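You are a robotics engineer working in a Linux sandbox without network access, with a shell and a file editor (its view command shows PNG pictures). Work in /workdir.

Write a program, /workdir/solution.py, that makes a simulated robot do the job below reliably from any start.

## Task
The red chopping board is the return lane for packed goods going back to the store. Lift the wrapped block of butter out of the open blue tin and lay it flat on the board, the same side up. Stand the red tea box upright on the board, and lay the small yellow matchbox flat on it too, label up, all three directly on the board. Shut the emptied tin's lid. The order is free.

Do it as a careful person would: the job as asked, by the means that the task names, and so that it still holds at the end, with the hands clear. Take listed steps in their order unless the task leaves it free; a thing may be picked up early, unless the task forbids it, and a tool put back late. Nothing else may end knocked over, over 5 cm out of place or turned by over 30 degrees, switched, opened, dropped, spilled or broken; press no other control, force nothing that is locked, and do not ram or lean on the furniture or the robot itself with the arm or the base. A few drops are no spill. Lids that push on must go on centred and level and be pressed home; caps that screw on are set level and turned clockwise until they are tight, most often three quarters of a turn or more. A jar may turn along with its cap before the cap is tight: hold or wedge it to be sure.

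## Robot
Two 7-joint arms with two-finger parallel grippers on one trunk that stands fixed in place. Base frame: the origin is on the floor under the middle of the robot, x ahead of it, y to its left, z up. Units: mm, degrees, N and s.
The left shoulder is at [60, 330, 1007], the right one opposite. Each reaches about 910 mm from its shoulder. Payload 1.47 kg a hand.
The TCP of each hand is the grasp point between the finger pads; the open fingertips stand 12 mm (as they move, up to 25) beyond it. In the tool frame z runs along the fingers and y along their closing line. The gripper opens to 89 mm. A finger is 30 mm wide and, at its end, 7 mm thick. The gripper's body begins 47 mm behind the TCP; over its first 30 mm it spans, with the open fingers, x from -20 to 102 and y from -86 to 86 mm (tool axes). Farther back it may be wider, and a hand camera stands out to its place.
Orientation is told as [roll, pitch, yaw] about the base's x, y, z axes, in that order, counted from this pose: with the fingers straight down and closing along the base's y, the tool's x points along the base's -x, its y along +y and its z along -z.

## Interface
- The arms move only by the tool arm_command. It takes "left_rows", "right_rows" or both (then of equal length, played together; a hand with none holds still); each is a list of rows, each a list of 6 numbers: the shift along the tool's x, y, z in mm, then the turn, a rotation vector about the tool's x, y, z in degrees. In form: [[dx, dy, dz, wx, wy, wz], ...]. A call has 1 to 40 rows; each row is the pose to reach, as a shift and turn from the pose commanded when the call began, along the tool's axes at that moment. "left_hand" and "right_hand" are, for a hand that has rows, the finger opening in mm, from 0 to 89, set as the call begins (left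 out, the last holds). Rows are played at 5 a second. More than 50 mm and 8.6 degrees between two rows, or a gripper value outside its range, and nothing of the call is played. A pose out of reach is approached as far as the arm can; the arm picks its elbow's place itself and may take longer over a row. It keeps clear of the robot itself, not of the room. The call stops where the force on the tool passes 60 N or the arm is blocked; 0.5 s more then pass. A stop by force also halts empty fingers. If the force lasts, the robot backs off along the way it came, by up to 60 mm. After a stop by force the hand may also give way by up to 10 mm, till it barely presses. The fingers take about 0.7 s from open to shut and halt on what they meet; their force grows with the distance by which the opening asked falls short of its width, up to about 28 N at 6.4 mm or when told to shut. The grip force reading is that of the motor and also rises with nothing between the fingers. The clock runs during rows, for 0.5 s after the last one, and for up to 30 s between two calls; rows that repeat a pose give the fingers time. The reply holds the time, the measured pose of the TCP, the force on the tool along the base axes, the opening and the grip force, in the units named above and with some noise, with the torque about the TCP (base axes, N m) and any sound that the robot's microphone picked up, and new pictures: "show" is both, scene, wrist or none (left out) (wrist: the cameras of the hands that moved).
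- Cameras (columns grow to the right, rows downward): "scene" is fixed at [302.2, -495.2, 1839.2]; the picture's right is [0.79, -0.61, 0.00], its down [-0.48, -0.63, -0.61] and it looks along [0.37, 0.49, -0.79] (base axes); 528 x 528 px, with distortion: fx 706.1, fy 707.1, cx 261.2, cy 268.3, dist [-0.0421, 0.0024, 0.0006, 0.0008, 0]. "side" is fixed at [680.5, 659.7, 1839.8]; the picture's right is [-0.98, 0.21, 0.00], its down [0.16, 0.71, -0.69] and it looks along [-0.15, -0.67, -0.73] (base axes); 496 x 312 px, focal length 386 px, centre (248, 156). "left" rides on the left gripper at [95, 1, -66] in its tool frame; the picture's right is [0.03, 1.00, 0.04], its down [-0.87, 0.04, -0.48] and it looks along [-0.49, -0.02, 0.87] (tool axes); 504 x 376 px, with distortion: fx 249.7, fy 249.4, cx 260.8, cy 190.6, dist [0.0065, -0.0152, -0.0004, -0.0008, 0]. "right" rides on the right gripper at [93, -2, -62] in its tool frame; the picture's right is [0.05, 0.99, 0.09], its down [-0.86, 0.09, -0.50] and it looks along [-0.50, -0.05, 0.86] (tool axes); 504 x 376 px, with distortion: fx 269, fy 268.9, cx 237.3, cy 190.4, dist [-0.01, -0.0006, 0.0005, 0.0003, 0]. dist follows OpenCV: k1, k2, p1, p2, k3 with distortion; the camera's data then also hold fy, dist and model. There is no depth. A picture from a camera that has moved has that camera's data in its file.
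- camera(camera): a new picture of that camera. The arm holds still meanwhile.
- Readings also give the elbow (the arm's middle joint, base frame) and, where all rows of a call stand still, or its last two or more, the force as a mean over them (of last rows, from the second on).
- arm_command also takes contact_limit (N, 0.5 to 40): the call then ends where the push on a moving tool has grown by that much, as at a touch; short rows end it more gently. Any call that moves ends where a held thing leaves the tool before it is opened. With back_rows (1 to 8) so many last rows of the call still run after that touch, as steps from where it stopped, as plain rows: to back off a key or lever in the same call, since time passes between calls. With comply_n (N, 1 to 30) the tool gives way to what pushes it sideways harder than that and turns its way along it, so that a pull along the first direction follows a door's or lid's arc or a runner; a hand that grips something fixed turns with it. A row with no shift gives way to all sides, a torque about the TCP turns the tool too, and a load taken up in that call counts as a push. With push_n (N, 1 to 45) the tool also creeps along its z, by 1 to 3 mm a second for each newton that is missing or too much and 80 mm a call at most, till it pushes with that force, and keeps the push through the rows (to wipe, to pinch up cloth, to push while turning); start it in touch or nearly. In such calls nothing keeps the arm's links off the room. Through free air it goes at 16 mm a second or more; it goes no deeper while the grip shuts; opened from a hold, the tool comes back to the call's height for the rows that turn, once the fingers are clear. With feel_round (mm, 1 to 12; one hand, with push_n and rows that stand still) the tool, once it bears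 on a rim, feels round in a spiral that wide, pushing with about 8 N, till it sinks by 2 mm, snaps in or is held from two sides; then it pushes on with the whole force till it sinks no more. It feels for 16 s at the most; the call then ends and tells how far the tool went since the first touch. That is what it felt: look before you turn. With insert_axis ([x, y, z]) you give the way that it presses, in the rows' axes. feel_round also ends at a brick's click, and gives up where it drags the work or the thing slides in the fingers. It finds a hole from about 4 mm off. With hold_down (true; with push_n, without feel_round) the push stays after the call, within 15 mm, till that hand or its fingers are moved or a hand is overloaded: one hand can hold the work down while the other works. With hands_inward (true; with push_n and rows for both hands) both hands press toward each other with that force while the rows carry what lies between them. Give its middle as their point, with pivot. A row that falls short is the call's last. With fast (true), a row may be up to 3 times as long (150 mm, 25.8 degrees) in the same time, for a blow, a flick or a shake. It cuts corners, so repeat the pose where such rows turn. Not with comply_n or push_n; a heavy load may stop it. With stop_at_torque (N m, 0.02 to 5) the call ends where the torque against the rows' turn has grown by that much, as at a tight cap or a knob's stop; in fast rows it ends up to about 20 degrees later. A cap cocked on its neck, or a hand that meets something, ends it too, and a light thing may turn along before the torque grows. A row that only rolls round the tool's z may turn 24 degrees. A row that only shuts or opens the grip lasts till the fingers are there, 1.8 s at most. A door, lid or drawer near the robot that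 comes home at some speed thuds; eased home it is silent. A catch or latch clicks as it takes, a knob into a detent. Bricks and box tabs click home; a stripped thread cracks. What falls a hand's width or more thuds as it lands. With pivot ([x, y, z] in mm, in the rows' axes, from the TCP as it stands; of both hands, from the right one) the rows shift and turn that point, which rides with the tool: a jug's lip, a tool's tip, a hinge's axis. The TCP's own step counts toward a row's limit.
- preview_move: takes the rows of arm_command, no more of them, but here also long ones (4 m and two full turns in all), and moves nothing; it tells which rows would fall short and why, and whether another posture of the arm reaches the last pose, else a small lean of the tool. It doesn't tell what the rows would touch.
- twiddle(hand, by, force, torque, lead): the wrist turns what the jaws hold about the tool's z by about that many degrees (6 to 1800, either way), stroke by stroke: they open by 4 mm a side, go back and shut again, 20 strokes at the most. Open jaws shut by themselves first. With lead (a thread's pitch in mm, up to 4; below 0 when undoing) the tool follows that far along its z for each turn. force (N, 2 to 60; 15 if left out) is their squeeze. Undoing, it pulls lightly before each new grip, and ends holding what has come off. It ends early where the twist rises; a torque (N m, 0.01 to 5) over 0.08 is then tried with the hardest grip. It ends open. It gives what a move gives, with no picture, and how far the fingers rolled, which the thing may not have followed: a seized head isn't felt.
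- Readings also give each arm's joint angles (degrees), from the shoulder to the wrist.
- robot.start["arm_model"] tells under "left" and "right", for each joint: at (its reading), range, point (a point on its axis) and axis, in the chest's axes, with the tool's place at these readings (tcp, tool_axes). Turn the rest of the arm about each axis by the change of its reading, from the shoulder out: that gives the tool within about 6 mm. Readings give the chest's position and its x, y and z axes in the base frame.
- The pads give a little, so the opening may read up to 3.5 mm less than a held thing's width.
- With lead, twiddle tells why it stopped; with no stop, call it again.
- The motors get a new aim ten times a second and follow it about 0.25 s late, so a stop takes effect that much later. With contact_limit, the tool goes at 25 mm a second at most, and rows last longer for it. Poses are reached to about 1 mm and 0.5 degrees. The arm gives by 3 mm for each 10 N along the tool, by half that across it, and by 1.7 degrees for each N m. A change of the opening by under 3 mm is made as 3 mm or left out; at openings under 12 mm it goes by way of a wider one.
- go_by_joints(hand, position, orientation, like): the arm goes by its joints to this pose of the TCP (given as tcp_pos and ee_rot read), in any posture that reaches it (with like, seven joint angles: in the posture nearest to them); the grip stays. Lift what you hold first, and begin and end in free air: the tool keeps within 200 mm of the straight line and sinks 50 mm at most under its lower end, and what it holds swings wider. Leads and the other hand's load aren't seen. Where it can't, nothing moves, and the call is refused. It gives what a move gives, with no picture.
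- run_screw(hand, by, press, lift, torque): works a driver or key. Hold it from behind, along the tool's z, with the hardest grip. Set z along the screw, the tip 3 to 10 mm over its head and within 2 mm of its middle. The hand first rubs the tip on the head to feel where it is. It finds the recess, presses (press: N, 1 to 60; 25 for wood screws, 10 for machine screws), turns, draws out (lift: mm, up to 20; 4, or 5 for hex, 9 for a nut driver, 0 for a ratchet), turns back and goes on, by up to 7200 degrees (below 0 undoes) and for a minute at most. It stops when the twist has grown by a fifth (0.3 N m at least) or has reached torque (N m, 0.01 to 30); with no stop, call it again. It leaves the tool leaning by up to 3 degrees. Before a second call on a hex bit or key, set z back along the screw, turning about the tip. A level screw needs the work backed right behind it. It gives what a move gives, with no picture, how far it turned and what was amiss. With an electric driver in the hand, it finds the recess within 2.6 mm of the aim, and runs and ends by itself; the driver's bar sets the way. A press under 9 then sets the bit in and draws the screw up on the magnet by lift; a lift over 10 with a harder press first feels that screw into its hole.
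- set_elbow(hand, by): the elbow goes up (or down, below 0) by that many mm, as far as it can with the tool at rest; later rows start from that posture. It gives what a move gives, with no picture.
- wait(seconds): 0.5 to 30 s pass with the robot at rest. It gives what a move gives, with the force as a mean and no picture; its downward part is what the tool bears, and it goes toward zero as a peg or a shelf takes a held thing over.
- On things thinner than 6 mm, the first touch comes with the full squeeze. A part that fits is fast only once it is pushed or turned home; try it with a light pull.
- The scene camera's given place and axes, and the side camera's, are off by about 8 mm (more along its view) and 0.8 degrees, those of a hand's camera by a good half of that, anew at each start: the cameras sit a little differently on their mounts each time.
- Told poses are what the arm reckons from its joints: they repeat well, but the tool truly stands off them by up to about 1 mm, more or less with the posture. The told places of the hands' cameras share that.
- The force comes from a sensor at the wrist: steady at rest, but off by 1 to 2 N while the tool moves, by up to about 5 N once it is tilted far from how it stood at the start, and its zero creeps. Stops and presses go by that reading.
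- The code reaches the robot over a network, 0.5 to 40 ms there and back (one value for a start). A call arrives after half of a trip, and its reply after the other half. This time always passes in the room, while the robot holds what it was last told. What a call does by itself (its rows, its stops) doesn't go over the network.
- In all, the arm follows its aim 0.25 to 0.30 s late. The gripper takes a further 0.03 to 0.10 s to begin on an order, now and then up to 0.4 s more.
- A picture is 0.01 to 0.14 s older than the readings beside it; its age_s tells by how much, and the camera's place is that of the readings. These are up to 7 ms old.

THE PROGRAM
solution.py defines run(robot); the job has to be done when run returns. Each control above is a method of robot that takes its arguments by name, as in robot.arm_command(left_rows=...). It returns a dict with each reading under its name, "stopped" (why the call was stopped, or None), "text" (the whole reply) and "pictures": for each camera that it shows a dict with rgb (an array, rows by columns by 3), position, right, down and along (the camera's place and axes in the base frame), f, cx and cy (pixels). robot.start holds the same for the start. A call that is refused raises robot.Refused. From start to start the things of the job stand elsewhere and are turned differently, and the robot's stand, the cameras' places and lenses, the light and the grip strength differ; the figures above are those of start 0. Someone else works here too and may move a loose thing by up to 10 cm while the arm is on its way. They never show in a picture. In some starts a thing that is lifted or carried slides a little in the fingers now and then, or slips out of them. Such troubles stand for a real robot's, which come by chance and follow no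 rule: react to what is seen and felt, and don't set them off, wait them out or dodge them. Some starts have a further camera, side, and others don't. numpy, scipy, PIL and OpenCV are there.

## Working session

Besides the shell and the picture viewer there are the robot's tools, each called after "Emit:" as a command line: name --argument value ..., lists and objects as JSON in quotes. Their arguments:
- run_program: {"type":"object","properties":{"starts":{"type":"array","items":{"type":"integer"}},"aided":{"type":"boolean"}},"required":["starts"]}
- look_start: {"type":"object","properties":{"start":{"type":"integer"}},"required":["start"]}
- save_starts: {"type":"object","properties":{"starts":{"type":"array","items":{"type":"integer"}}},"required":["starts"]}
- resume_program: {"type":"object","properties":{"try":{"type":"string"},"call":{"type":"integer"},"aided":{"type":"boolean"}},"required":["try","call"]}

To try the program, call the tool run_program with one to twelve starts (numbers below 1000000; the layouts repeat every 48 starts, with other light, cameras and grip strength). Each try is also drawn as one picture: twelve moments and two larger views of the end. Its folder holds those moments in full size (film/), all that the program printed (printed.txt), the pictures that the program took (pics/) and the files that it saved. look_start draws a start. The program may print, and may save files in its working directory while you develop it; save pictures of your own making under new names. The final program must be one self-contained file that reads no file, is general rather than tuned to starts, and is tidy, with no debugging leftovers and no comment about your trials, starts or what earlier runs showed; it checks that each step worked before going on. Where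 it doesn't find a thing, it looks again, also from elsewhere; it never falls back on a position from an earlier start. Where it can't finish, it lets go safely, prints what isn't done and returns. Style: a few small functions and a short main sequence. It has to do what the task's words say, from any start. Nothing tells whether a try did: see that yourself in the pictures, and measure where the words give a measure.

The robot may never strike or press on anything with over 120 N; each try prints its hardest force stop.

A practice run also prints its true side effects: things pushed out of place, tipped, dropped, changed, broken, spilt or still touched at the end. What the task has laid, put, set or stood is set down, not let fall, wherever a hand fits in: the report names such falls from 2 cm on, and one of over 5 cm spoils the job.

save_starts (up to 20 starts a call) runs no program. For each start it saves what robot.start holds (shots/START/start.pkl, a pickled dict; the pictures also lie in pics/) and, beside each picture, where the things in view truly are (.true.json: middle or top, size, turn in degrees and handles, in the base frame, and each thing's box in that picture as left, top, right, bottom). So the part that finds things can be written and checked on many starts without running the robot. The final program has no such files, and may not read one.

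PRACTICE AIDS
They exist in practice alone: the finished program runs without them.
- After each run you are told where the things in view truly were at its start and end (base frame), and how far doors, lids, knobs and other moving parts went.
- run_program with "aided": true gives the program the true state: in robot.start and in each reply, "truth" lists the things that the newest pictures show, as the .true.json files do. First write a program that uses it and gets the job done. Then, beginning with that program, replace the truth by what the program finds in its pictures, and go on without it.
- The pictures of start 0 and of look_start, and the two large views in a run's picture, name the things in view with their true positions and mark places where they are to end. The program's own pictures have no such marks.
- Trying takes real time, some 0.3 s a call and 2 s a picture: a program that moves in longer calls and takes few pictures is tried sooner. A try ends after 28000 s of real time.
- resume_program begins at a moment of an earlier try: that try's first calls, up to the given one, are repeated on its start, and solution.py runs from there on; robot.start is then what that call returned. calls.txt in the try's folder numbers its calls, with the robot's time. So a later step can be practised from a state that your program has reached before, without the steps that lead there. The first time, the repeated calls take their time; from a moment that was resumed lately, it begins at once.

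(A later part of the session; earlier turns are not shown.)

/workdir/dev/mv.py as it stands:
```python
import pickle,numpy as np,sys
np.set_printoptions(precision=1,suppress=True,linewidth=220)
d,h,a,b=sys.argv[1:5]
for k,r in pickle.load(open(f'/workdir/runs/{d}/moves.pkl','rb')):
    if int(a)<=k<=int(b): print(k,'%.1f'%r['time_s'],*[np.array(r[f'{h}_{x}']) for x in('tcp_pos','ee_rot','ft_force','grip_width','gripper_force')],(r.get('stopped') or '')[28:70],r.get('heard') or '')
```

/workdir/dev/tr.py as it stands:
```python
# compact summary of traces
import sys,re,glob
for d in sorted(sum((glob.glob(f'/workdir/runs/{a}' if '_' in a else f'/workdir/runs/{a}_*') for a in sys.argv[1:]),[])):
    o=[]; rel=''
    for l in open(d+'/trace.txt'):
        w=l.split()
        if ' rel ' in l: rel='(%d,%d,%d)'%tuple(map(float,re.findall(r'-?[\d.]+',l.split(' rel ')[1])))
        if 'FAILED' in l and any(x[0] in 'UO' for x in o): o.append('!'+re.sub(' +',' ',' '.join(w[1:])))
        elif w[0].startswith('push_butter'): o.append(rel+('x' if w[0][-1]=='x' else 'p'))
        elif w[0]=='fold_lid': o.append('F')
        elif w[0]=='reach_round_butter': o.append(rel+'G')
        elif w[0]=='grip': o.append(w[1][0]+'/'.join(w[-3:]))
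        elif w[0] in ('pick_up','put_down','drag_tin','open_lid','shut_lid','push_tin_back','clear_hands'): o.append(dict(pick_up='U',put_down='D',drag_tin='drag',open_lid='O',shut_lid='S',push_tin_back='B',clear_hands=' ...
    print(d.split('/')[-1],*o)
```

Emit:
run_program --starts '[64,73,50,53,56,59,66,67,74,76,78,79]' --aided true

```text
start 64: the program ran to its end; ended at 359 s after 163 calls; force stops 0; side effects: none; picture: runs/074_start64/film.png
truly, at the start (base frame, mm): butter middle [725.0, -187.0, 920.0], turned -29.0 degrees; chopping board middle [774.0, 144.0, 904.0], turned -178.0 degrees; tea box middle [528.0, -131.0, 958.0], turned -94.0 degrees; matchbox middle [482.0, 338.0, 906.0], turned -144.0 degrees; pantry tin lid middle [788.0, -173.0, 1065.0], turned to 81.9 degrees (shut 0.0, open 105.0)
truly, at the end (base frame, mm): butter middle [752.0, 40.0, 928.0], turned -13.0 degrees; chopping board middle [776.0, 144.0, 904.0], turned -178.0 degrees; tea box middle [744.0, 265.0, 970.0], turned 2.0 degrees; matchbox middle [734.0, 128.0, 918.0], turned 167.0 degrees; pantry tin lid middle [726.0, -173.0, 1003.0], turned to -0.0 degrees (shut 0.0, open 105.0); mate cup middle [490.0, 463.0, 946.0], turned 143.0 degrees; coffee cup middle [803.0, 303.0, 1393.0], turned -144.0 degrees; kettle lid middle [546.0, 694.0, 1048.0], turned -174.0 degrees
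truly, parts that move: pantry tin lid turns from 0 (shut) to 105 (open) degrees: 81.9 at the start, -0 to 101.9 on the way, -0 at the end; matchbox tray slides from 0 (shut) to 38 (open) mm: 0 at the start, 0 to 0 on the way, 0 at the end; gas cooker oven knob turns from 0 (shut) to 210 (open) degrees: 0 at the start, 0 to 0 on the way, 0 at the end; gas cooker small ring knob turns from 0 (shut) to 160 (open) degrees: 0 at the start, 0 to 0 on the way, 0 at the end
Done.
t=359 calls 163

start 73: the program ran to its end; ended at 444 s after 203 calls; force stops 0; side effects: none; picture: runs/074_start73/film.png
truly, at the start (base frame, mm): butter middle [706.0, -290.0, 923.0], turned 117.0 degrees; chopping board middle [788.0, -11.0, 907.0], turned 163.0 degrees; tea box middle [587.0, 175.0, 961.0], turned -88.0 degrees; matchbox middle [728.0, 238.0, 909.0], turned -178.0 degrees; pantry tin lid middle [784.0, -318.0, 1066.0], turned to 104.3 degrees (shut 0.0, open 105.0)
truly, at the end (base frame, mm): 
truly, parts that move: pantry tin lid turns from 0 (shut) to 105 (open) degrees: 104.3 at the start, -0 to 104.5 on the way, -0 at the end; gas cooker oven knob turns from 0 (shut) to 210 (open) degrees: 0 at the start, 0 to 0 on the way, 0 at the end; matchbox tray slides from 0 (shut) to 38 (open) mm: 0 at the start, 0 to 0 on the way, 0 at the end
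bring_to_board: stopped in row 6 (right hand): the held thing left the tool; the commanded pose is now the measured one
Done.
t=444 calls 203

start 50: the program ran to its end; ended at 500 s after 230 calls; force stops 0; side effects: none; picture: runs/074_start50/film.png
truly, at the start (base frame, mm): butter middle [641.0, 400.0, 918.0], turned 122.0 degrees; chopping board middle [448.0, 672.0, 902.0], turned -133.0 degrees; tea box middle [456.0, 413.0, 956.0], turned -55.0 degrees; matchbox middle [206.0, 827.0, 904.0], turned -36.0 degrees; pantry tin lid middle [706.0, 441.0, 1064.0], turned to 87.3 degrees (shut 0.0, open 105.0)
truly, at the end (base frame, mm): 
truly, parts that move: pantry tin lid turns from 0 (shut) to 105 (open) degrees: 87.3 at the start, -0 to 101.9 on the way, -0 at the end; matchbox tray slides from 0 (shut) to 38 (open) mm: 0 at the start, 0 to 0 on the way, 0 at the end; gas cooker oven knob turns from 0 (shut) to 210 (open) degrees: 0 at the start, 0 to 0 on the way, 0 at the end
Done.
t=500 calls 230

start 53: the program ran to its end; ended at 605 s after 278 calls; force stops 0; side effects: none; picture: runs/074_start53/film.png
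truly, at the start (base frame, mm): butter middle [664.0, -237.0, 914.0], turned 175.0 degrees; chopping board middle [730.0, 104.0, 898.0], turned 176.0 degrees; tea box middle [495.0, -176.0, 952.0], turned -80.0 degrees; matchbox middle [528.0, 365.0, 900.0], turned -7.0 degrees; pantry tin lid middle [712.0, -222.0, 1058.0], turned to 78.1 degrees (shut 0.0, open 105.0); pantry tin middle [658.0, -224.0, 942.0], turned -88.0 degrees
truly, at the end (base frame, mm): 
truly, parts that move: pantry tin lid turns from 0 (shut) to 105 (open) degrees: 78.1 at the start, -0 to 101.1 on the way, -0 at the end; matchbox tray slides from 0 (shut) to 38 (open) mm: 0 at the start, 0 to 0 on the way, 0 at the end
bring_to_board: stopped in row 6 (left hand): the held thing left the tool; the commanded pose is now the measured one
bring_to_board: stopped in row 6 (left hand): the held thing left the tool; the commanded pose is now the measured one
Done.
t=605 calls 278

start 56: the program ran to its end; ended at 462 s after 208 calls; force stops 0; side effects: none; picture: runs/074_start56/film.png
truly, at the start (base frame, mm): butter middle [686.0, -170.0, 922.0], turned 180.0 degrees; chopping board middle [769.0, 143.0, 906.0], turned 179.0 degrees; tea box middle [511.0, 36.0, 960.0], turned -139.0 degrees; matchbox middle [568.0, 223.0, 908.0], turned -102.0 degrees; pantry tin lid middle [752.0, -161.0, 1067.0], turned to 81.3 degrees (shut 0.0, open 105.0)
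truly, at the end (base frame, mm): 
truly, parts that move: pantry tin lid turns from 0 (shut) to 105 (open) degrees: 81.3 at the start, -0 to 102.4 on the way, -0 at the end; matchbox tray slides from 0 (shut) to 38 (open) mm: 0 at the start, 0 to 0 on the way, 0 at the end
Done.
t=462 calls 208

start 59: the program ran to its end; ended at 943 s after 413 calls; force stops 0; side effects: none; picture: runs/074_start59/film.png
truly, at the start (base frame, mm): butter middle [717.0, -239.0, 918.0], turned -110.0 degrees; chopping board middle [818.0, 81.0, 902.0], turned 173.0 degrees; tea box middle [573.0, 65.0, 956.0], turned 86.0 degrees; matchbox middle [562.0, 355.0, 904.0], turned -165.0 degrees; pantry tin lid middle [797.0, -248.0, 1064.0], turned to 87.4 degrees (shut 0.0, open 105.0)
truly, at the end (base frame, mm): butter middle [769.0, -16.0, 926.0], turned 173.0 degrees; chopping board middle [819.0, 81.0, 902.0], turned 173.0 degrees; tea box middle [808.0, 204.0, 968.0], turned 174.0 degrees; matchbox middle [778.0, 72.0, 916.0], turned 174.0 degrees; pantry tin lid middle [736.0, -232.0, 1001.0], turned to -0.0 degrees (shut 0.0, open 105.0); mate cup middle [683.0, 408.0, 944.0], turned -136.0 degrees
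truly, parts that move: pantry tin lid turns from 0 (shut) to 105 (open) degrees: 87.4 at the start, -0 to 104.6 on the way, -0 at the end; matchbox tray slides from 0 (shut) to 38 (open) mm: 0 at the start, 0 to 0 on the way, 0 at the end; gas cooker oven knob turns from 0 (shut) to 210 (open) degrees: 0 at the start, 0 to 0 on the way, 0 at the end; gas cooker small ring knob turns from 0 (shut) to 160 (open) degrees: 0 at the start, 0 to 0 on the way, 0 at the end; gas cooker third ring knob turns from 0 (shut) to 160 (open) degrees: 0 at the start, 0 to 0 on the way, 0 at the end
bring_to_board: stopped in row 10 (right hand): the held thing left the tool; the commanded pose is now the measured one
Done.
t=943 calls 413

start 66: the program crashed; ended at 1380 s after 611 calls; force stops 0; side effects: tea box tipped; butter was dragged, not carried; picture: runs/074_start66/film.png
truly, at the start (base frame, mm): butter middle [735.0, -210.0, 914.0], turned 86.0 degrees; chopping board middle [783.0, 133.0, 898.0], turned -174.0 degrees; tea box middle [565.0, -123.0, 952.0], turned -39.0 degrees; matchbox middle [499.0, 327.0, 900.0], turned 119.0 degrees; pantry tin lid middle [786.0, -237.0, 1059.0], turned to 79.9 degrees (shut 0.0, open 105.0)
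truly, at the end (base frame, mm): butter middle [770.0, -208.0, 914.0], turned 72.0 degrees; chopping board middle [787.0, 136.0, 898.0], turned -174.0 degrees; tea box middle [578.0, 83.0, 933.0], turned -35.0 degrees; matchbox middle [778.0, 135.0, 912.0], turned -24.0 degrees; pantry tin lid middle [810.0, -244.0, 1058.0], turned to 102.9 degrees (shut 0.0, open 105.0)
truly, parts that move: pantry tin lid turns from 0 (shut) to 105 (open) degrees: 79.9 at the start, 79.9 to 102.9 on the way, 102.9 at the end; matchbox tray slides from 0 (shut) to 38 (open) mm: 0 at the start, 0 to 0 on the way, 0 at the end; gas cooker oven knob turns from 0 (shut) to 210 (open) degrees: 0 at the start, 0 to 0 on the way, 0 at the end; gas cooker small ring knob turns from 0 (shut) to 160 (open) degrees: 0 at the start, 0 to 0 on the way, 0 at the end
bring_to_board: stopped in row 11 (left hand): the held thing left the tool; the commanded pose is now the measured one
bring_to_board: the tea box is not to be seen
bring_to_board: the tea box is not to be seen
bring_to_board: the fingers did not close on the tea box
bring_to_board: the fingers did not close on the tea box
bring_to_board: the fingers did not close on the tea box
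bring_to_board: no finger gets down beside the butter
bring_to_board: no finger gets down beside the butter
bring_to_board: no finger gets down beside the butter
bring_to_board: no finger gets down beside the butter
bring_to_board: no finger gets down beside the butter
bring_to_board: no finger gets down beside the butter
bring_to_board: the fingers did not close on the tea box
t=1380 calls 611
too long

start 67: the program ran to its end; ended at 560 s after 257 calls; force stops 0; side effects: none; picture: runs/074_start67/film.png
truly, at the start (base frame, mm): butter middle [497.0, -554.0, 922.0], turned -138.0 degrees; chopping board middle [725.0, -362.0, 906.0], turned 147.0 degrees; tea box middle [436.0, -309.0, 960.0], turned 86.0 degrees; matchbox middle [721.0, -62.0, 908.0], turned -172.0 degrees; pantry tin lid middle [543.0, -611.0, 1065.0], turned to 103.7 degrees (shut 0.0, open 105.0)
truly, at the end (base frame, mm): 
truly, parts that move: pantry tin lid turns from 0 (shut) to 105 (open) degrees: 103.7 at the start, -0 to 105 on the way, -0 at the end; matchbox tray slides from 0 (shut) to 38 (open) mm: 0 at the start, 0 to 0 on the way, 0 at the end; gas cooker oven knob turns from 0 (shut) to 210 (open) degrees: 0 at the start, 0 to 0 on the way, 0 at the end; gas cooker small ring knob turns from 0 (shut) to 160 (open) degrees: 0 at the start, 0 to 0 on the way, 0 at the end
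bring_to_board: stopped in row 4 (right hand): the held thing left the tool; the commanded pose is now the measured one
Done.
t=560 calls 257

start 74: the program ran to its end; ended at 472 s after 212 calls; force stops 0; side effects: none; picture: runs/074_start74/film.png
truly, at the start (base frame, mm): butter middle [710.0, -228.0, 915.0], turned 7.0 degrees; chopping board middle [781.0, 76.0, 899.0], turned -178.0 degrees; tea box middle [545.0, -177.0, 953.0], turned -4.0 degrees; matchbox middle [515.0, 33.0, 901.0], turned 176.0 degrees; pantry tin lid middle [791.0, -219.0, 1058.0], turned to 102.5 degrees (shut 0.0, open 105.0); matchbox tray middle [515.0, 33.0, 898.0], slid to 0.0 (shut 0.0, open 38.0)
truly, at the end (base frame, mm): 
truly, parts that move: pantry tin lid turns from 0 (shut) to 105 (open) degrees: 102.5 at the start, -0 to 104.2 on the way, -0 at the end; matchbox tray slides from 0 (shut) to 38 (open) mm: 0 at the start, 0 to 0 on the way, 0 at the end
Done.
t=472 calls 212

start 76: the program ran to its end; ended at 511 s after 220 calls; force stops 0; side effects: none; picture: runs/074_start76/film.png
truly, at the start (base frame, mm): butter middle [699.0, -258.0, 921.0], turned -66.0 degrees; chopping board middle [752.0, 104.0, 905.0], turned -178.0 degrees; tea box middle [563.0, -48.0, 959.0], turned -96.0 degrees; matchbox middle [517.0, 82.0, 907.0], turned 1.0 degrees; pantry tin lid middle [749.0, -231.0, 1067.0], turned to 85.0 degrees (shut 0.0, open 105.0); matchbox tray middle [517.0, 82.0, 905.0], slid to 0.0 (shut 0.0, open 38.0)
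truly, at the end (base frame, mm): 
truly, parts that move: pantry tin lid turns from 0 (shut) to 105 (open) degrees: 85 at the start, -0 to 105 on the way, -0 at the end; matchbox tray slides from 0 (shut) to 38 (open) mm: 0 at the start, 0 to 0 on the way, 0 at the end
Done.
t=511 calls 220

start 78: the program ran to its end; ended at 508 s after 216 calls; force stops 0; side effects: none; picture: runs/074_start78/film.png
truly, at the start (base frame, mm): butter middle [756.0, -269.0, 922.0], turned 9.0 degrees; chopping board middle [793.0, 55.0, 906.0], turned -179.0 degrees; tea box middle [581.0, 5.0, 960.0], turned 105.0 degrees; matchbox middle [551.0, 216.0, 908.0], turned -127.0 degrees; pantry tin lid middle [830.0, -282.0, 1067.0], turned to 96.5 degrees (shut 0.0, open 105.0); matchbox tray middle [551.0, 216.0, 905.0], slid to 0.0 (shut 0.0, open 38.0)
truly, at the end (base frame, mm): butter middle [750.0, -53.0, 930.0], turned -179.0 degrees; chopping board middle [793.0, 55.0, 906.0], turned -179.0 degrees; tea box middle [759.0, 172.0, 972.0], turned -179.0 degrees; matchbox middle [745.0, 37.0, 920.0], turned -179.0 degrees; pantry tin lid middle [734.0, -281.0, 1004.0], turned to -0.0 degrees (shut 0.0, open 105.0); mate cup middle [637.0, 365.0, 947.0], turned -120.0 degrees; kettle lid middle [621.0, 599.0, 1050.0], turned 157.0 degrees; stove kettle middle [636.0, 621.0, 1019.0], turned -123.0 degrees; pantry tin middle [734.0, -281.0, 950.0], turned -91.0 degrees; gas cooker oven knob middle [407.0, 517.0, 834.0], turned to -0.0 degrees (shut 0.0, open 210.0)
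truly, parts that move: pantry tin lid turns from 0 (shut) to 105 (open) degrees: 96.5 at the start, -0 to 104.6 on the way, -0 at the end; matchbox tray slides from 0 (shut) to 38 (open) mm: 0 at the start, 0 to 0 on the way, 0 at the end; gas cooker oven knob turns from 0 (shut) to 210 (open) degrees: -0 at the start, -0 to -0 on the way, -0 at the end; gas cooker small ring knob turns from 0 (shut) to 160 (open) degrees: -0 at the start, -0 to -0 on the way, -0 at the end
Done.
t=508 calls 216

start 79: the program ran to its end; ended at 705 s after 294 calls; force stops 0; side effects: none; picture: runs/074_start79/film.png
truly, at the start (base frame, mm): butter middle [374.0, -629.0, 921.0], turned -147.0 degrees; chopping board middle [665.0, -450.0, 905.0], turned 122.0 degrees; tea box middle [360.0, -454.0, 959.0], turned -72.0 degrees; matchbox middle [546.0, -174.0, 907.0], turned 10.0 degrees; pantry tin lid middle [412.0, -694.0, 1066.0], turned to 79.7 degrees (shut 0.0, open 105.0); pantry tin middle [381.0, -647.0, 949.0], turned -146.0 degrees; matchbox tray middle [546.0, -174.0, 905.0], slid to 0.0 (shut 0.0, open 38.0)
truly, at the end (base frame, mm): 
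truly, parts that move: pantry tin lid turns from 0 (shut) to 105 (open) degrees: 79.7 at the start, -0 to 105 on the way, -0 at the end; matchbox tray slides from 0 (shut) to 38 (open) mm: 0 at the start, 0 to 0 on the way, 0 at the end; gas cooker oven knob turns from 0 (shut) to 210 (open) degrees: -0 at the start, -0 to -0 on the way, -0 at the end
Done.
t=705 calls 294
```

```bash
cd /workdir && python dev/tr.py 074 | cut -c1-420; grep -H "grip tea" runs/074*/trace.txt | awk '{print $1,$5,$6,$7}' | sed 's/runs.074_start//;s/.trace.txt//' | tr '\n' ';'; python dev/mv.py 074_start66 left 26 50
```

```text
074_start50 m35/38.0/18.9 U D t67/68.4/3.6 U D drag O (-11,6,89)p (0,7,80)p (11,4,67)x (11,4,66)x (11,4,66)p (9,14,63)x (9,14,63)x (9,14,63)p (-7,16,51)x (-7,15,51)p (0,10,43)G b47/49.2/8.8 D b47/49.2/7.3 U D F S B CLEAR215 CLEAR230
074_start53 t67/69.6/4.8 U D m33/38.1/20.3 U D drag O (4,-13,-7)x (4,-13,-7)x (4,-13,-7)x (4,-13,-7)x (4,-13,-7)x (4,-12,-7)p (7,-11,-10)p (4,7,-29)G b47/51.6/8.9 D b47/51.6/9.0 U CLEAR165 b47/51.6/8.9 U CLEAR198 b47/54.0/12.5 U D F S B CLEAR264 CLEAR278
074_start56 m35/38.0/18.3 U D t67/69.6/8.0 U D drag O (-8,-5,-4)p (-4,15,-15)x (-5,15,-16)x (-4,15,-16)p (-5,1,-21)p (-5,-12,-31)G b49/52.0/10.3 D b49/52.0/9.4 U D F S B CLEAR193 CLEAR208
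074_start59 t67/68.8/3.1 U D m33/38.0/20.6 U D drag O (-16,-8,82)x (-16,-7,82)p (-12,-8,79)x (-11,-8,79)p (-15,-7,76)p (-12,-10,73)p (-9,-14,70)x (-9,-14,70)p drag (-5,-13,68)p (-1,-13,64)p (3,-14,58)p (7,-14,54)p (7,-13,53)p drag (8,-13,52)p (8,-13,52)p (8,-12,52)p (8,-12,52)p (8,-12,52)p (0,-4,51)p (4,4,45)G b47/49.6/5.3 D b47/49.6/5.8 U CLEAR317 b46/49.6/7.8 U D drag F S B CLEAR399 CLEAR413
074_start64 t67/68.3/3.4 U D m35/38.1/19.0 U D drag O (-5,-14,-28)G b49/51.7/9.8 D b49/51.7/9.4 U D F S B CLEAR149 CLEAR163
074_start66 t67/68.6/4.8 U CLEAR37 !butter FAILED 0.55 !tea box FAILED 0.37 CLEAR59 !butter FAILED 0.55 !tea box FAILED 0.44 CLEAR80 !butter FAILED 0.41 t66/65.9/0.0 CLEAR111 !butter FAILED 0.40 t66/65.9/0.0 CLEAR143 !butter FAILED 0.41 t66/65.9/0.0 CLEAR176 !butter FAILED 0.56 m35/37.8/18.0 U D drag O (0,10,-76)p (11,14,-68)x (11,15,-67)x (11,15,-68)x (11,15,-67)p (12,14,-68)x (13,14,-68)x (13,14,-68)p (16,15,-66)p 
074_start67 m35/37.8/17.4 U D t67/68.6/4.5 U D drag O (11,17,79)x (11,17,79)x (11,17,79)p (2,16,76)p (15,12,67)x (15,12,66)x (15,12,66)x (15,12,66)p (-3,15,50)x (-3,16,49)p (4,10,43)G b49/51.5/9.6 D b49/51.5/9.4 CLEAR177 b47/51.1/12.8 U D F S B CLEAR243 CLEAR257
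074_start73 m35/38.1/17.5 U D t67/68.7/3.6 U D drag O (0,0,-43)G b49/51.6/10.0 CLEAR93 O (-2,-1,-42)G b49/51.6/9.9 D b49/51.6/10.4 U D F S B CLEAR188 CLEAR203
074_start74 t67/69.7/6.0 U D m35/38.0/16.6 U D drag O (-2,0,1)p (-1,-10,-9)x (-2,-10,-9)x (-2,-10,-10)p (5,6,-19)p (-5,-10,-26)p (0,0,-37)G b49/52.4/8.9 D b49/52.4/9.2 U D F S B CLEAR198 CLEAR212
074_start76 t67/68.8/4.1 U D m35/38.0/19.0 U D drag O (6,-12,-78)x (6,-12,-78)p (13,-11,-73)x (13,-11,-73)p (15,-14,-72)x (15,-14,-72)p (5,-14,-62)p (-8,-15,-47)p (1,-8,-38)G b49/52.8/12.7 D b49/52.8/12.9 U D F S B CLEAR205 CLEAR220
074_start78 t67/69.9/6.4 U D m35/38.0/17.9 U D drag O (0,10,11)p (5,-10,21)p (4,-9,23)p (4,-7,24)p (3,-7,25)p (3,-4,27)G b49/52.4/7.8 D b49/52.1/8.1 U D F S B CLEAR202 CLEAR216
074_start79 t67/69.2/8.0 U D m35/38.1/18.8 U D drag O (-19,4,89)p (-26,3,83)x (-26,3,82)p (-27,3,82)p (-28,1,83)p (-28,-3,84)x (-28,-3,84)p (-25,-16,81)p (-11,-16,76)p (-2,-15,71)p (11,-14,61)x (11,-14,60)p (11,0,59)x (11,0,59)x (11,1,59)x (11,1,59)p (-1,11,51)p (2,11,48)p (5,9,43)G b49/52.0/11.8 D b49/52.0/10.2 U D F S B CLEAR276 CLEAR294
50: 67 68.4 3.6;53: 67 69.6 4.8;56: 67 69.6 8.0;59: 67 68.8 3.1;64: 67 68.3 3.4;66: 67 68.6 4.8;66: 66 65.9 0.0;66: 66 65.9 0.0;66: 66 65.9 0.0;66: 66 65.5 0.1;67: 67 68.6 4.5;73: 67 68.7 3.6;74: 67 69.7 6.0;76: 67 68.8 4.1;78: 67 69.9 6.4;79: 67 69.2 8.0;26 74.2 [ 564.9 -122.2  992.8] [  0.   15.2 141.1] [0.  0.  0.1] 88.9 0.1  
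28 76.9 [ 564.8 -122.4  992.9] [  0.   15.2 141.1] [-0.1  0.   0.1] 72.9 0.1  
29 78.6 [ 564.7 -122.5  993.2] [  0.   15.2 141.1] [-0.3 -0.3  0.9] 68.6 4.9  
30 79.8 [ 564.7 -122.4  993.2] [  0.   15.2 141.1] [-0.4 -0.4  1. ] 68.6 4.7  
31 81.0 [ 564.7 -122.4  993.2] [  0.   15.2 141.1] [-0.4 -0.3  0.9] 68.6 4.8  
32 82.3 [ 564.1 -122.9 1037.8] [  0.   15.2 141.1] [ 0.4  0.2 -0.7] 68.6 4.6  
33 85.6 [ 647.1   46.1 1037.7] [ -0.1  15.1 161.1] [ 0.1  0.  -0.1] 66.7 0.0 ): the held thing left the tool; the comma 
34 87.3 [ 647.    46.1 1037.6] [ -0.1  15.  161.1] [0.1 0.  0.1] 81.9 0.0  
35 88.7 [ 646.9   46.7 1087.8] [ -0.1  15.  161.1] [ 0.2  0.1 -0.1] 81.9 0.2  
36 92.0 [ 429.9  350.  1239.5] [  0.1  45.  165.1] [0.2 0.1 0.1] 81.9 0.0  
37 93.7 [ 429.9  349.8 1239.5] [  0.1  45.  165. ] [0.1 0.1 0.6] 88.9 0.0  
42 96.6 [ 429.8  349.9 1239.6] [  0.1  45.  165.1] [0.2 0.  0.6] 88.9 0.0  
44 100.8 [ 429.8  349.7 1239.6] [  0.1  45.  165. ] [0.3 0.2 0.6] 88.9 0.1  
45 103.3 [ 462.8  105.5 1262.7] [  -0.1   48.1 -174.7] [0.2 0.3 0.2] 88.9 0.0  
47 107.0 [ 333.    74.8 1262.9] [  0.2  47.4 178.6] [0.1 0.  0.7] 88.9 0.0  
49 111.3 [ 261.5  119.7 1262.9] [  -0.4   46.7 -139.3] [0.1 0.2 0.4] 88.9 0.0  
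```

View /workdir/runs/074_start66/film.png

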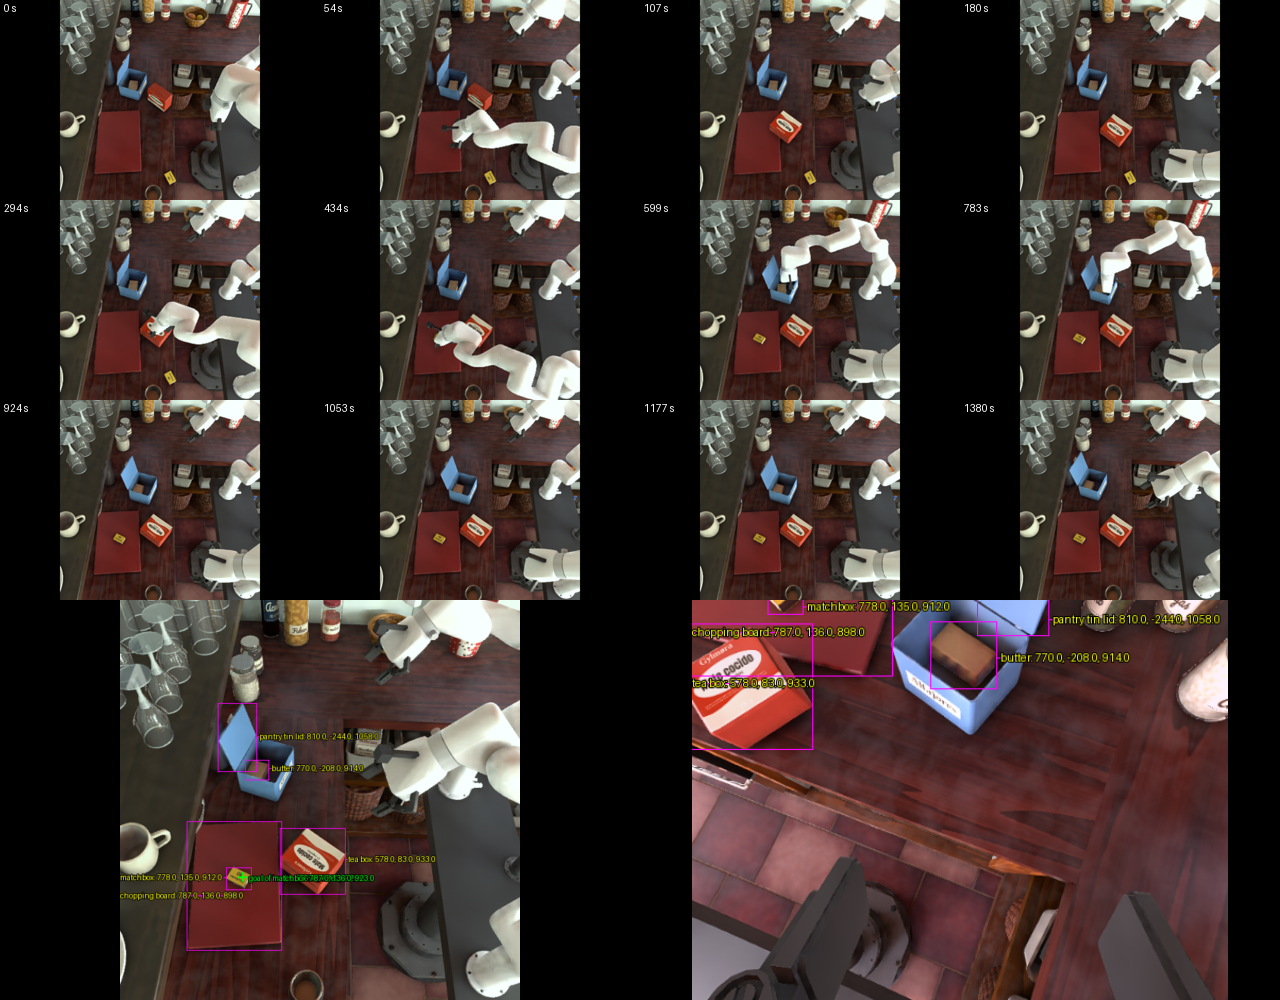

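```bash
cd /workdir && python dev/tr.py 074 | grep start66 | cut -c300-1500; grep -n "push_butter\|drag_tin" runs/074_start66/trace.txt | awk '{print $1,$5}' | tr '\n' ' '; echo; cat dev/tr.py; ls dev
```

```text
ag O (0,10,-76)p (11,14,-68)x (11,15,-67)x (11,15,-68)x (11,15,-67)p (12,14,-68)x (13,14,-68)x (13,14,-68)p (16,15,-66)p (23,16,-75)p (21,17,-79)p (24,17,-79)p (23,18,-81)p (25,18,-82)p (28,18,-83)p (28,19,-85)p (31,19,-86)p (33,18,-88)p CLEAR394 O CLEAR424 O CLEAR453 O CLEAR480 O CLEAR509 O CLEAR538 B CLEAR563 CLEAR579 t66/65.5/0.1 CLEAR596
110:drag_tin 222 116:push_butter 242 119:push_butter_x 246 122:push_butter_x 248 125:push_butter_x 250 128:push_butter 259 131:push_butter_x 268 134:push_butter_x 272 137:push_butter 280 140:push_butter 290 143:push_butter 301 146:push_butter 312 149:push_butter 323 152:push_butter 334 155:push_butter 346 158:push_butter 357 161:push_butter 369 164:push_butter 379 167:push_butter 389 
# compact summary of traces
import sys,re,glob
for d in sorted(sum((glob.glob(f'/workdir/runs/{a}' if '_' in a else f'/workdir/runs/{a}_*') for a in sys.argv[1:]),[])):
    o=[]; rel=''
    for l in open(d+'/trace.txt'):
        w=l.split()
        if ' rel ' in l: rel='(%d,%d,%d)'%tuple(map(float,re.findall(r'-?[\d.]+',l.split(' rel ')[1])))
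        if 'FAILED' in l and any(x[0] in 'UO' for x in o): o.append('!'+re.sub(' +',' ',' '.join(w[1:])))
        elif w[0].startswith('push_butter'): o.append(rel+('x' if w[0][-1]=='x' else 'p'))
        elif w[0]=='fold_lid': o.append('F')
        elif w[0]=='reach_round_butter': o.append(rel+'G')
        elif w[0]=='grip': o.append(w[1][0]+'/'.join(w[-3:]))
        elif w[0] in ('pick_up','put_down','drag_tin','open_lid','shut_lid','push_tin_back','clear_hands'): o.append(dict(pick_up='U',put_down='D',drag_tin='drag',open_lid='O',shut_lid='S',push_tin_back='B',clear_hands='CLEAR'+w[-1])[w[0]])
    print(d.split('/')[-1],*o)
a.png
aid.py
aided.sh
cam.py
clean.py
data.py
e1.py
e2.py
e3.py
e4.py
e5.py
e6.py
e7.py
e8.py
e9.py
fitp.py
g1.py
g2.py
g3.py
g4.py
gb.py
gg.py
k1.py
lib.py
logs.py
m0.png
m1.png
m2.png
mont.py
mv.py
off.py
out.sh
pp.py
show.py
src_old1
src_old2
src_old3
src_old4
src_old5
src_old6
src_old7
stats.py
sub.py
t1.py
t10.py
t11.py
t2.py
t3.py
t4.py
t5.py
t6.py
t7.py
t8.py
t9.py
tg.py
tr.py
truth.py
v0.py
v1.py
v10.py
v11.py
v2.py
v3.py
v4.py
v5.py
v6.py
v7.py
v8.py
v9.py
w0.py
w1.py
x1.py
x10.py
x2.py
x3.py
x3a.py
x4.py
x5.py
x6.py
x7.py
x8.py
x9.py
xs.py
xw.py
```

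```bash
cd /workdir && sed -n 110,172p runs/074_start66/trace.txt | cut -c1-110; python dev/mv.py 074_start66 right 258 325 | cut -c1-130
```

```text
drag_tin right t=465 call 222
   see tin #77 s1.16 moved 1 err [ 0.1 -0.9 -0.2] 0.1 lid 81/80
   see butter #77 s1.21 moved 1 err [-0.5 -0.1 -0.2] -0.2 rel [-0.3 11.1] -76
open_lid right t=482 call 231
   see tin #78 s1.17 moved 1 err [ 0.3 -0.6 -0.2] -0.0 lid 103/102
   see butter #78 s1.20 moved 0 err [-0.5 -0.1 -0.2] -0.4 rel [-0.3 10.7] -76
push_butter right t=511 call 242
   see tin #79 s1.16 moved 1 err [ 0.  -0.3 -0.2] -0.0 lid 105/102
   see butter #79 s1.09 moved 21 err [-0.4 -0.5 -0.2] -0.9 rel [11.3 14.9] -68
push_butter_x right t=521 call 246
   see tin #80 s1.16 moved 0 err [-0.2 -0.6 -0.2] 0.0 lid 103/102
   see butter #80 s1.20 moved 1 err [-0.4 -0.6 -0.2] -0.3 rel [11.4 15.1] -67
push_butter_x right t=523 call 248
   see tin #81 s1.17 moved 0 err [-0.2 -0.6 -0.2] 0.2 lid 103/102
   see butter #81 s1.21 moved 0 err [-0.4 -0.6 -0.2] -0.4 rel [11.5 15.1] -68
push_butter_x right t=525 call 250
   see tin #82 s1.16 moved 1 err [ 0.1 -0.2 -0.2] 0.1 lid 104/102
   see butter #82 s1.21 moved 1 err [-0.2 -0.3 -0.2] -0.2 rel [11.4 15.1] -67
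push_butter right t=546 call 259
   see tin #83 s1.17 moved 0 err [ 0.3 -0.1 -0.2] 0.1 lid 103/102
   see butter #83 s1.20 moved 2 err [ 0.1 -0.3 -0.2] 0.2 rel [12.8 14.2] -68
push_butter_x right t=572 call 268
   see tin #84 s1.17 moved 1 err [-0.2 -0.5 -0.2] 0.3 lid 102/102
   see butter #84 s1.21 moved 0 err [-0.2 -0.6 -0.2] 0.2 rel [13.  14.4] -68
push_butter_x right t=583 call 272
   see tin #85 s1.17 moved 0 err [-0.2 -0.4 -0.2] 0.2 lid 103/102
   see butter #85 s1.21 moved 0 err [-0.1 -0.4 -0.2] 0.1 rel [13.  14.6] -68
push_butter right t=603 call 280
   see tin #86 s1.16 moved 1 err [-0.6 -0.9 -0.2] 0.0 lid 105/102
   see butter #86 s1.19 moved 5 err [-0.4 -0.5 -0.2] -1.1 rel [16.2 15. ] -66
push_butter right t=632 call 290
   see tin #87 s1.16 moved 2 err [-0.2  0.  -0.2] -0.2 lid 105/102
   see butter #87 s1.09 moved 18 err [-0.6 -0.4 -0.2] 0.7 rel [23.3 16.6] -75
push_butter right t=662 call 301
   see tin #88 s1.16 moved 2 err [-0.1 -0.4 -0.2] -0.1 lid 103/102
   see butter #88 s1.18 moved 6 err [ 0.2 -1.3 -0.2] 0.7 rel [21.6 17.6] -79
push_butter right t=694 call 312
   see tin #89 s1.17 moved 1 err [ 0.5 -0.7 -0.2] 0.3 lid 104/102
   see butter #89 s1.19 moved 4 err [ 0.5 -0.5 -0.2] -0.3 rel [24.6 17.4] -79
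push_butter right t=725 call 323
   see tin #90 s1.16 moved 3 err [-0.3  0.5 -0.2] -0.4 lid 105/102
   see butter #90 s1.18 moved 6 err [-0.5 -0.7 -0.2] 0.7 rel [23.2 18.3] -81
push_butter right t=757 call 334
   see tin #91 s1.16 moved 0 err [-0.   0.4 -0.2] -0.3 lid 103/102
   see butter #91 s1.20 moved 2 err [-0.5 -0.2 -0.2] -0.4 rel [25.2 18.4] -82
push_butter right t=789 call 346
   see tin #92 s1.17 moved 0 err [-0.1  0.4 -0.2] -0.4 lid 104/102
   see butter #92 s1.19 moved 5 err [-0.3 -0.3 -0.2] 0.4 rel [28.6 18.3] -83
push_butter right t=821 call 357
   see tin #93 s1.16 moved 2 err [ 0.7  0.  -0.2] -0.5 lid 105/102
   see butter #93 s1.18 moved 4 err [ 0.2 -0.7 -0.2] 0.5 rel [28.  19.3] -85
push_butter right t=853 call 369
   see tin #94 s1.17 moved 1 err [-0.2 -0.2 -0.2] -0.0 lid 104/102
   see butter #94 s1.19 moved 4 err [-0.5 -0.3 -0.2] 0.3 rel [31.  19.3] -86
push_butter right t=881 call 379
   see tin #95 s1.17 moved 1 err [-0.  -0.1 -0.2] -0.0 lid 104/102
   see butter #95 s1.18 moved 6 err [-0.3 -0.2 -0.2] 0.8 rel [33.3 18.9] -88
push_butter right t=909 call 389
   see tin #96 s1.17 moved 1 err [ 0.3 -0.5 -0.2] -0.0 lid 104/102
   see butter #96 s1.19 moved 3 err [-0.5 -0.7 -0.2] 0.7 rel [33.1 21. ] -89
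clear_hands t=924 call 394
   see tin #101 s1.14 moved 5 err [ 4.7 -1.7 -0.2] -0.2 lid 83/102
   see board #102 s1.08 moved 0 err [ 2.4  0.7 -0.2] 0.5
258 544.7 [ 614.3 -148.1  956.8] [13.9  0.2 61.9] [ 0.4 -0.1  0.7] 46.4 0.2  
259 546.4 [ 614.5 -148.2 1041.3] [13.9  0.1 61.9] [0.7 0.2 0.4] 46.4 0.1  
260 551.6 [ 608.5 -180.1 1081.2] [  0.2  33.7 162.1] [-0.5  0.6 -1.9] 46.4 0.1  
261 553.5 [ 608.2 -179.5 1082.2] [  0.1  33.7 162.1] [-0.4  0.5 -1.9] 88.5 0.0  
263 560.5 [ 636.4 -132.5 1056.3] [ 14.3  10.8 -76.2] [-0.5  0.1 -0.9] 88.5 0.0  
264 563.4 [ 650.  -109.6 1046.1] [ 20.9   0.1 -18. ] [-0.8 -0.2 -0.4] 88.5 0.0  
265 565.4 [ 650.  -109.6 1046.1] [ 20.9   0.1 -18.1] [-0.7 -0.3 -0.5] 45.6 0.0  
266 569.7 [ 650.  -110.   964.1] [ 21.4  -0.1 -18.1] [-1.   0.  -0.3] 45.6 0.2 d): the force on the tool changed by as mu 
267 570.7 [ 650.1 -110.2  963.9] [ 21.1  -0.3 -18.1] [-0.9  0.1 -0.1] 45.6 0.1 ): the force on the tool changed by as muc 
268 572.4 [ 649.7 -110.5 1048.7] [ 21.1  -0.3 -18.1] [-0.8 -0.6 -1.1] 45.6 0.1  
269 577.9 [ 622.  -157.8 1070.7] [   6.5   22.8 -140. ] [-0.9 -0.1 -1.7] 45.6 0.0  
270 580.8 [ 608.7 -179.7 1082.4] [  0.   34.3 162.2] [-0.4  0.6 -2.3] 45.6 0.0  
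271 582.7 [ 608.8 -180.1 1082.5] [  0.   34.3 162.1] [-0.2  0.7 -2.2] 88.9 0.0  
273 585.5 [ 607.8 -179.9 1081.6] [  0.2  33.8 162.3] [-0.5  0.7 -2.2] 88.9 0.0  
275 592.5 [ 636.4 -228.3 1034.8] [  0.1   0.3 -77.8] [-0.1  0.1  0. ] 88.9 0.0  
276 594.6 [ 636.4 -227.9 1034.1] [  0.1   0.3 -77.7] [ 0.   0.1 -0.4] 0.0 22.6  
277 598.5 [ 635.8 -228.7  949. ] [  0.   -0.2 -77.7] [ 0.2  0.  -0.2] 0.0 22.5  
278 600.9 [ 646.4 -197.6  949.3] [  0.    0.1 -78. ] [-0.5  0.  -0.3] 0.0 23.0  
279 601.6 [ 645.1 -201.8  949.3] [  0.1   0.1 -78. ] [ 0.1  0.  -0.3] 0.0 22.7  
280 603.3 [ 644.9 -201.8 1034.7] [  0.1   0.1 -78. ] [-0.2  0.  -0.6] 0.0 23.4  
281 608.7 [ 608.3 -180.1 1082.2] [  0.3  34.  162.6] [-0.7  0.5 -2.3] 0.0 22.6  
282 611.2 [ 608.3 -180.4 1082.3] [  0.3  34.  162.6] [-0.5  0.3 -2.5] 88.9 0.0  
284 618.3 [ 623.8 -169.9 1047.4] [  0.    9.6 -61.4] [ 0.3 -0.1 -0.5] 88.9 0.1  
285 620.8 [ 629.2 -167.6 1033.9] [ 0.3  0.1 -8.2] [ 0.  -0.1 -0.4] 88.9 0.1  
286 623.0 [ 629.2 -167.5 1034. ] [ 0.3  0.1 -8.2] [ 0.  -0.2 -0.4] 0.0 22.5  
287 626.9 [ 629.7 -166.4  948.9] [-0.2  0.  -8.1] [ 0.1  0.  -0.4] 0.0 22.6  
288 629.2 [ 647.7 -172.7  949.6] [-0.2  0.  -8.1] [-0.4  0.1 -0.6] 0.0 23.0  
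289 629.9 [ 645.8 -172.1  949.5] [ 0.2 -0.2 -7.8] [ 0.  -0.1 -0.4] 0.0 22.9  
290 631.7 [ 645.9 -172.1 1034.4] [ 0.1 -0.2 -7.9] [ 0.1 -0.1 -0.5] 0.0 22.9  
291 637.0 [ 619.7 -177.2 1067.5] [  -0.1   23.7 -140.3] [-0.6  0.2 -2. ] 0.0 22.6  
292 639.8 [ 608.5 -180.5 1081.8] [  0.2  34.2 162. ] [-0.3  0.6 -2.5] 0.0 22.7  
293 641.9 [ 608.5 -180.6 1081.8] [  0.2  34.2 162. ] [-0.5  0.7 -2.4] 88.9 0.0  
295 648.9 [ 632.6 -244.5 1047.9] [  0.2  10.5 -65.8] [0.1 0.  0. ] 88.9 0.0  
296 651.6 [ 643.9 -272.5 1033. ] [-0.2  0.4 -8.3] [ 0.  -0.2 -0.4] 88.9 0.0  
297 653.5 [ 643.9 -272.5 1033. ] [-0.2  0.4 -8.3] [-0.1 -0.2 -0.4] 46.0 0.1  
298 657.5 [ 644.9 -273.1  948.4] [-0.1 -0.1 -8.3] [ 0.3 -0.4 -0.4] 46.0 0.1  
299 659.8 [ 639.4 -258.5  948. ] [ 0.4  0.  -8.3] [ 0.1 -1.1 -0.4] 46.0 0.1  
300 660.5 [ 640.6 -260.4  948. ] [-0.1  0.  -8.3] [ 0.1 -0.2 -0.4] 46.0 0.1  
301 662.3 [ 640.1 -261.  1033.6] [-0.1 -0.1 -8.3] [ 0.1 -0.4 -0.3] 46.0 0.1  
302 667.6 [ 618.8 -204.2 1066.6] [  -0.1   23.6 -140.8] [-0.9 -0.2 -1.7] 46.0 0.0  
303 670.4 [ 610.2 -179.7 1081.9] [  0.   34.2 161.9] [-0.4  0.6 -2.4] 46.0 0.1  
304 672.3 [ 610.2 -179.7 1082. ] [  0.   34.2 161.9] [-0.3  0.7 -2.3] 88.9 0.1  
306 679.6 [ 553.4 -207.1 1071. ] [-18.2  11.8 -73.8] [ 0.9 -0.2  0.8] 88.9 0.0  
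307 682.7 [ 639.5 -202.4 1031. ] [-27.7   0.1  -8.2] [1.  0.7 0.3] 88.9 0.0  
308 684.8 [ 639.1 -202.2 1030.1] [-27.9   0.   -8.3] [1.4 0.3 0. ] 0.0 22.6  
309 688.8 [ 639.5 -203.5  946.3] [-27.9   0.1  -8.3] [ 1.3  0.2 -0.1] 0.0 23.4  
310 691.1 [ 647.7 -207.3  945.6] [-27.9   0.   -8.3] [0.7 0.7 0.2] 0.0 22.8  
311 691.8 [ 647.  -206.8  946.7] [-28.3  -0.1  -7.9] [1.7 0.5 0.4] 0.0 22.8  
312 693.5 [ 647.1 -207.1 1030.2] [-28.2   0.1  -8. ] [ 1.6  0.4 -0.4] 0.0 22.4  
313 699.3 [ 591.2 -157.1 1090.6] [ -10.4   21.5 -128. ] [-0.6 -0.1 -1. ] 0.0 22.6  
314 702.6 [ 610.9 -178.8 1082.3] [ -0.2  34.1 161.8] [-0.2  0.6 -2.4] 0.0 22.4  
315 704.9 [ 611.1 -178.7 1082.4] [ -0.1  34.1 161.8] [-0.1  0.6 -2.3] 88.9 0.0  
317 711.7 [ 634.7 -243.8 1047.4] [ -0.2  10.2 -65.7] [-0.1 -0.3 -0.7] 88.9 0.0  
318 714.4 [ 647.  -271.  1034.2] [-0.1  0.1 -7.6] [ 0.  -0.1 -0.6] 88.9 0.0  
319 716.3 [ 647.  -271.1 1034.1] [-0.1  0.1 -7.6] [ 0.1 -0.2 -0.5] 45.6 0.1  
320 720.5 [ 645.4 -272.2  948.3] [-0.1  0.1 -7.6] [ 0.3  0.1 -0.6] 45.6 0.1  
321 722.8 [ 642.  -255.1  947.8] [ 0.5 -0.3 -8.1] [ 0.1 -0.5 -0.4] 45.6 0.2  
322 723.5 [ 642.2 -258.   947.8] [-0.1  0.1 -8.1] [ 0.2  0.4 -0.5] 45.6 0.0  
323 725.2 [ 642.4 -257.8 1032.5] [-0.1  0.1 -8.1] [ 0.5  0.  -0.7] 45.6 0.0  
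324 730.7 [ 619.1 -200.  1068.9] [  -0.1   24.6 -144.3] [-0.7 -0.1 -1.7] 45.6 0.1  
325 733.2 [ 612.4 -179.6 1081.1] [  0.2  34.1 162.4] [-0.1  0.6 -2.5] 45.6 0.1  
```

```bash
cd /workdir && cat dev/pp.py dev/fitp.py dev/mont.py dev/logs.py | cut -c1-220; head -30 dev/t9.py | cut -c1-200
```

```text
# compact list of the pushes in a trace
import sys,re
for d in sys.argv[1:]:
    L=open(f'/workdir/runs/{d}/trace.txt').read().split('\n'); print(d); rel=''
    for i,l in enumerate(L):
        if ' rel ' in l: rel=l.split(' rel ')[1]
        if l.startswith('   push'):
            nx=[x for x in L[i:i+5] if ' rel ' in x]; t=[x for x in L[i:i+5] if 'see tin' in x]
            print(re.sub(' +',' ',' '.join([rel,'|',l[8:],'|',nx[0].split(' rel ')[1] if nx else '-', 'tin '+t[0].split('moved ')[1].split()[0]+' '+t[0].split('/')[-1] if t else ''])).replace('[ ','['))
        elif re.match('grasp|pull|open|clear',l): print(l)
exec(open('/workdir/dev/off.py').read())
import glob,re
D=[]
for d in sorted(sum([glob.glob('/workdir/runs/'+a+'*') for a in sys.argv[1:]],[])):
    R=[r for k,r in pickle.load(open(d+'/moves.pkl','rb')) if k==-1]
    L=open(d+'/trace.txt').read().split('\n'); I=[i for i,l in enumerate(L) if l.startswith('   push')]
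    for r,i in zip([r for r in R if 'left' in r],I):
        nx=[x for x in L[i:i+5] if ' rel ' in x]
        if 'p1' in r and nx:
            v=np.array(re.findall(r'-?\d+\.?\d*',nx[0].split(' rel ')[1]),float); D.append((d[-8:],r,v))
def res(show=0):
    E=[]
    for d,r,v in D:
        p=roll_out(r['place'][None],r['tips'][None])[0,round(r['share']*16)-1]; e=np.r_[v[:2]-p[:2],wrap(v[2]-np.degrees(p[2]),180)]; E.append(e)
        if show: print(d,r['opening'],'move',(p-r['place'])*[1,1,57.3],'err',e,'F %.1f'%np.hypot(*r['f'][:2]))
    return np.abs(E).mean(0)
for f in (0.1,0.2,0.3,0.4,0.5):
    print(f,*[(M.update(f=f,g=g),res())[1] for g in (42,48,54,60)])
M.update(f=0.25,g=54); res(1)
import pickle,sys,cv2,numpy as np
def load(s): return pickle.load(open(f'/workdir/shots/{s}/start.pkl','rb'))
def mont(ims,cols,w,h):
    rows=(len(ims)+cols-1)//cols
    M=np.zeros((rows*h,cols*w,3),np.uint8)
    for i,(n,im) in enumerate(ims):
        s=min(w/im.shape[1],h/im.shape[0])
        im=cv2.resize(im,None,fx=s,fy=s,interpolation=cv2.INTER_AREA if s<1 else cv2.INTER_CUBIC)
        im=im[:h,:w].copy()
        cv2.putText(im,str(n),(4,18),0,0.6,(0,255,0),2)
        M[i//cols*h:i//cols*h+im.shape[0],i%cols*w:i%cols*w+im.shape[1]]=im
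    return M
if __name__=='__main__':
    cam=sys.argv[1]; a,b=int(sys.argv[2]),int(sys.argv[3])
    ims=[(s,load(s)['pictures'][cam]['rgb'][...,::-1]) for s in range(a,b) if cam in load(s)['pictures']]
    cv2.imwrite(sys.argv[4],mont(ims,4,480,480 if cam=='scene' else 360))
import pickle,glob,cv2,numpy as np
np.set_printoptions(precision=1,suppress=True,linewidth=200)
def loadlog(d):
    L=pickle.load(open(f'/workdir/runs/{d}/log.pkl','rb'))
    for e in L:
        if e[2]['rgb'].ndim<3: e[2]['rgb']=cv2.imdecode(e[2]['rgb'],1)
    return L
# push plans from random places, with a differing 'true' model
exec(open('/workdir/dev/off.py').read())
if len(sys.argv)>3: DIPS=eval(sys.argv[3])
t=time.time(); F,E,T=strokes(); print([(F==f).sum() for f in (0,46)],time.time()-t)
TRUE=dict(TIP_FRICTION=float(sys.argv[1]),GYRATION=float(sys.argv[2])); M=globals(); PLAN={k:M[k] for k in TRUE}
def go(p):
    p=np.array([p[0],p[1],np.radians(p[2])]); out=[]; t=time.time()
    for k in range(9):
        out.append('(%.0f,%.0f,%.0f)'%(p[0],p[1],wrap(np.degrees(p[2]),180)))
        if abs(abs(wrap(np.degrees(p[2]),180))-38)<8: break
        M.update(PLAN); i,sh=plan_push(p+rng.normal(0,1,3)*[.7,.7,.015],T); M.update(TRUE); p=roll_out(p[None],T[i][None])[0,round(sh*16)-1]; out.append(' %s%.0f,%.0f,%.0f '%('s' if F[i] else 'o' if E
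    return '%d '%k+''.join(out)+' %.0fs'%(time.time()-t)
def go2(p):
    try: return go(p)
    except Trouble: return '9 %s'%(p,)
r=np.random.default_rng(1); P=[]; tin=Box(0*UP,0,SIZES['tin'])
while len(P)<120:
    p=r.uniform([-24,-24,-90],[24,24,90])
    if np.hypot(*p[:2])<24 and inset(Box(np.r_[p[:2],0],p[2],SIZES['butter']),tin)>4: P.append(p)
with mp.Pool(2) as pool: R=pool.map(go2,P)
print(np.bincount([int(o[0]) for o in R])); print(*[o for o in R if int(o[0])>4],sep='\n')
```

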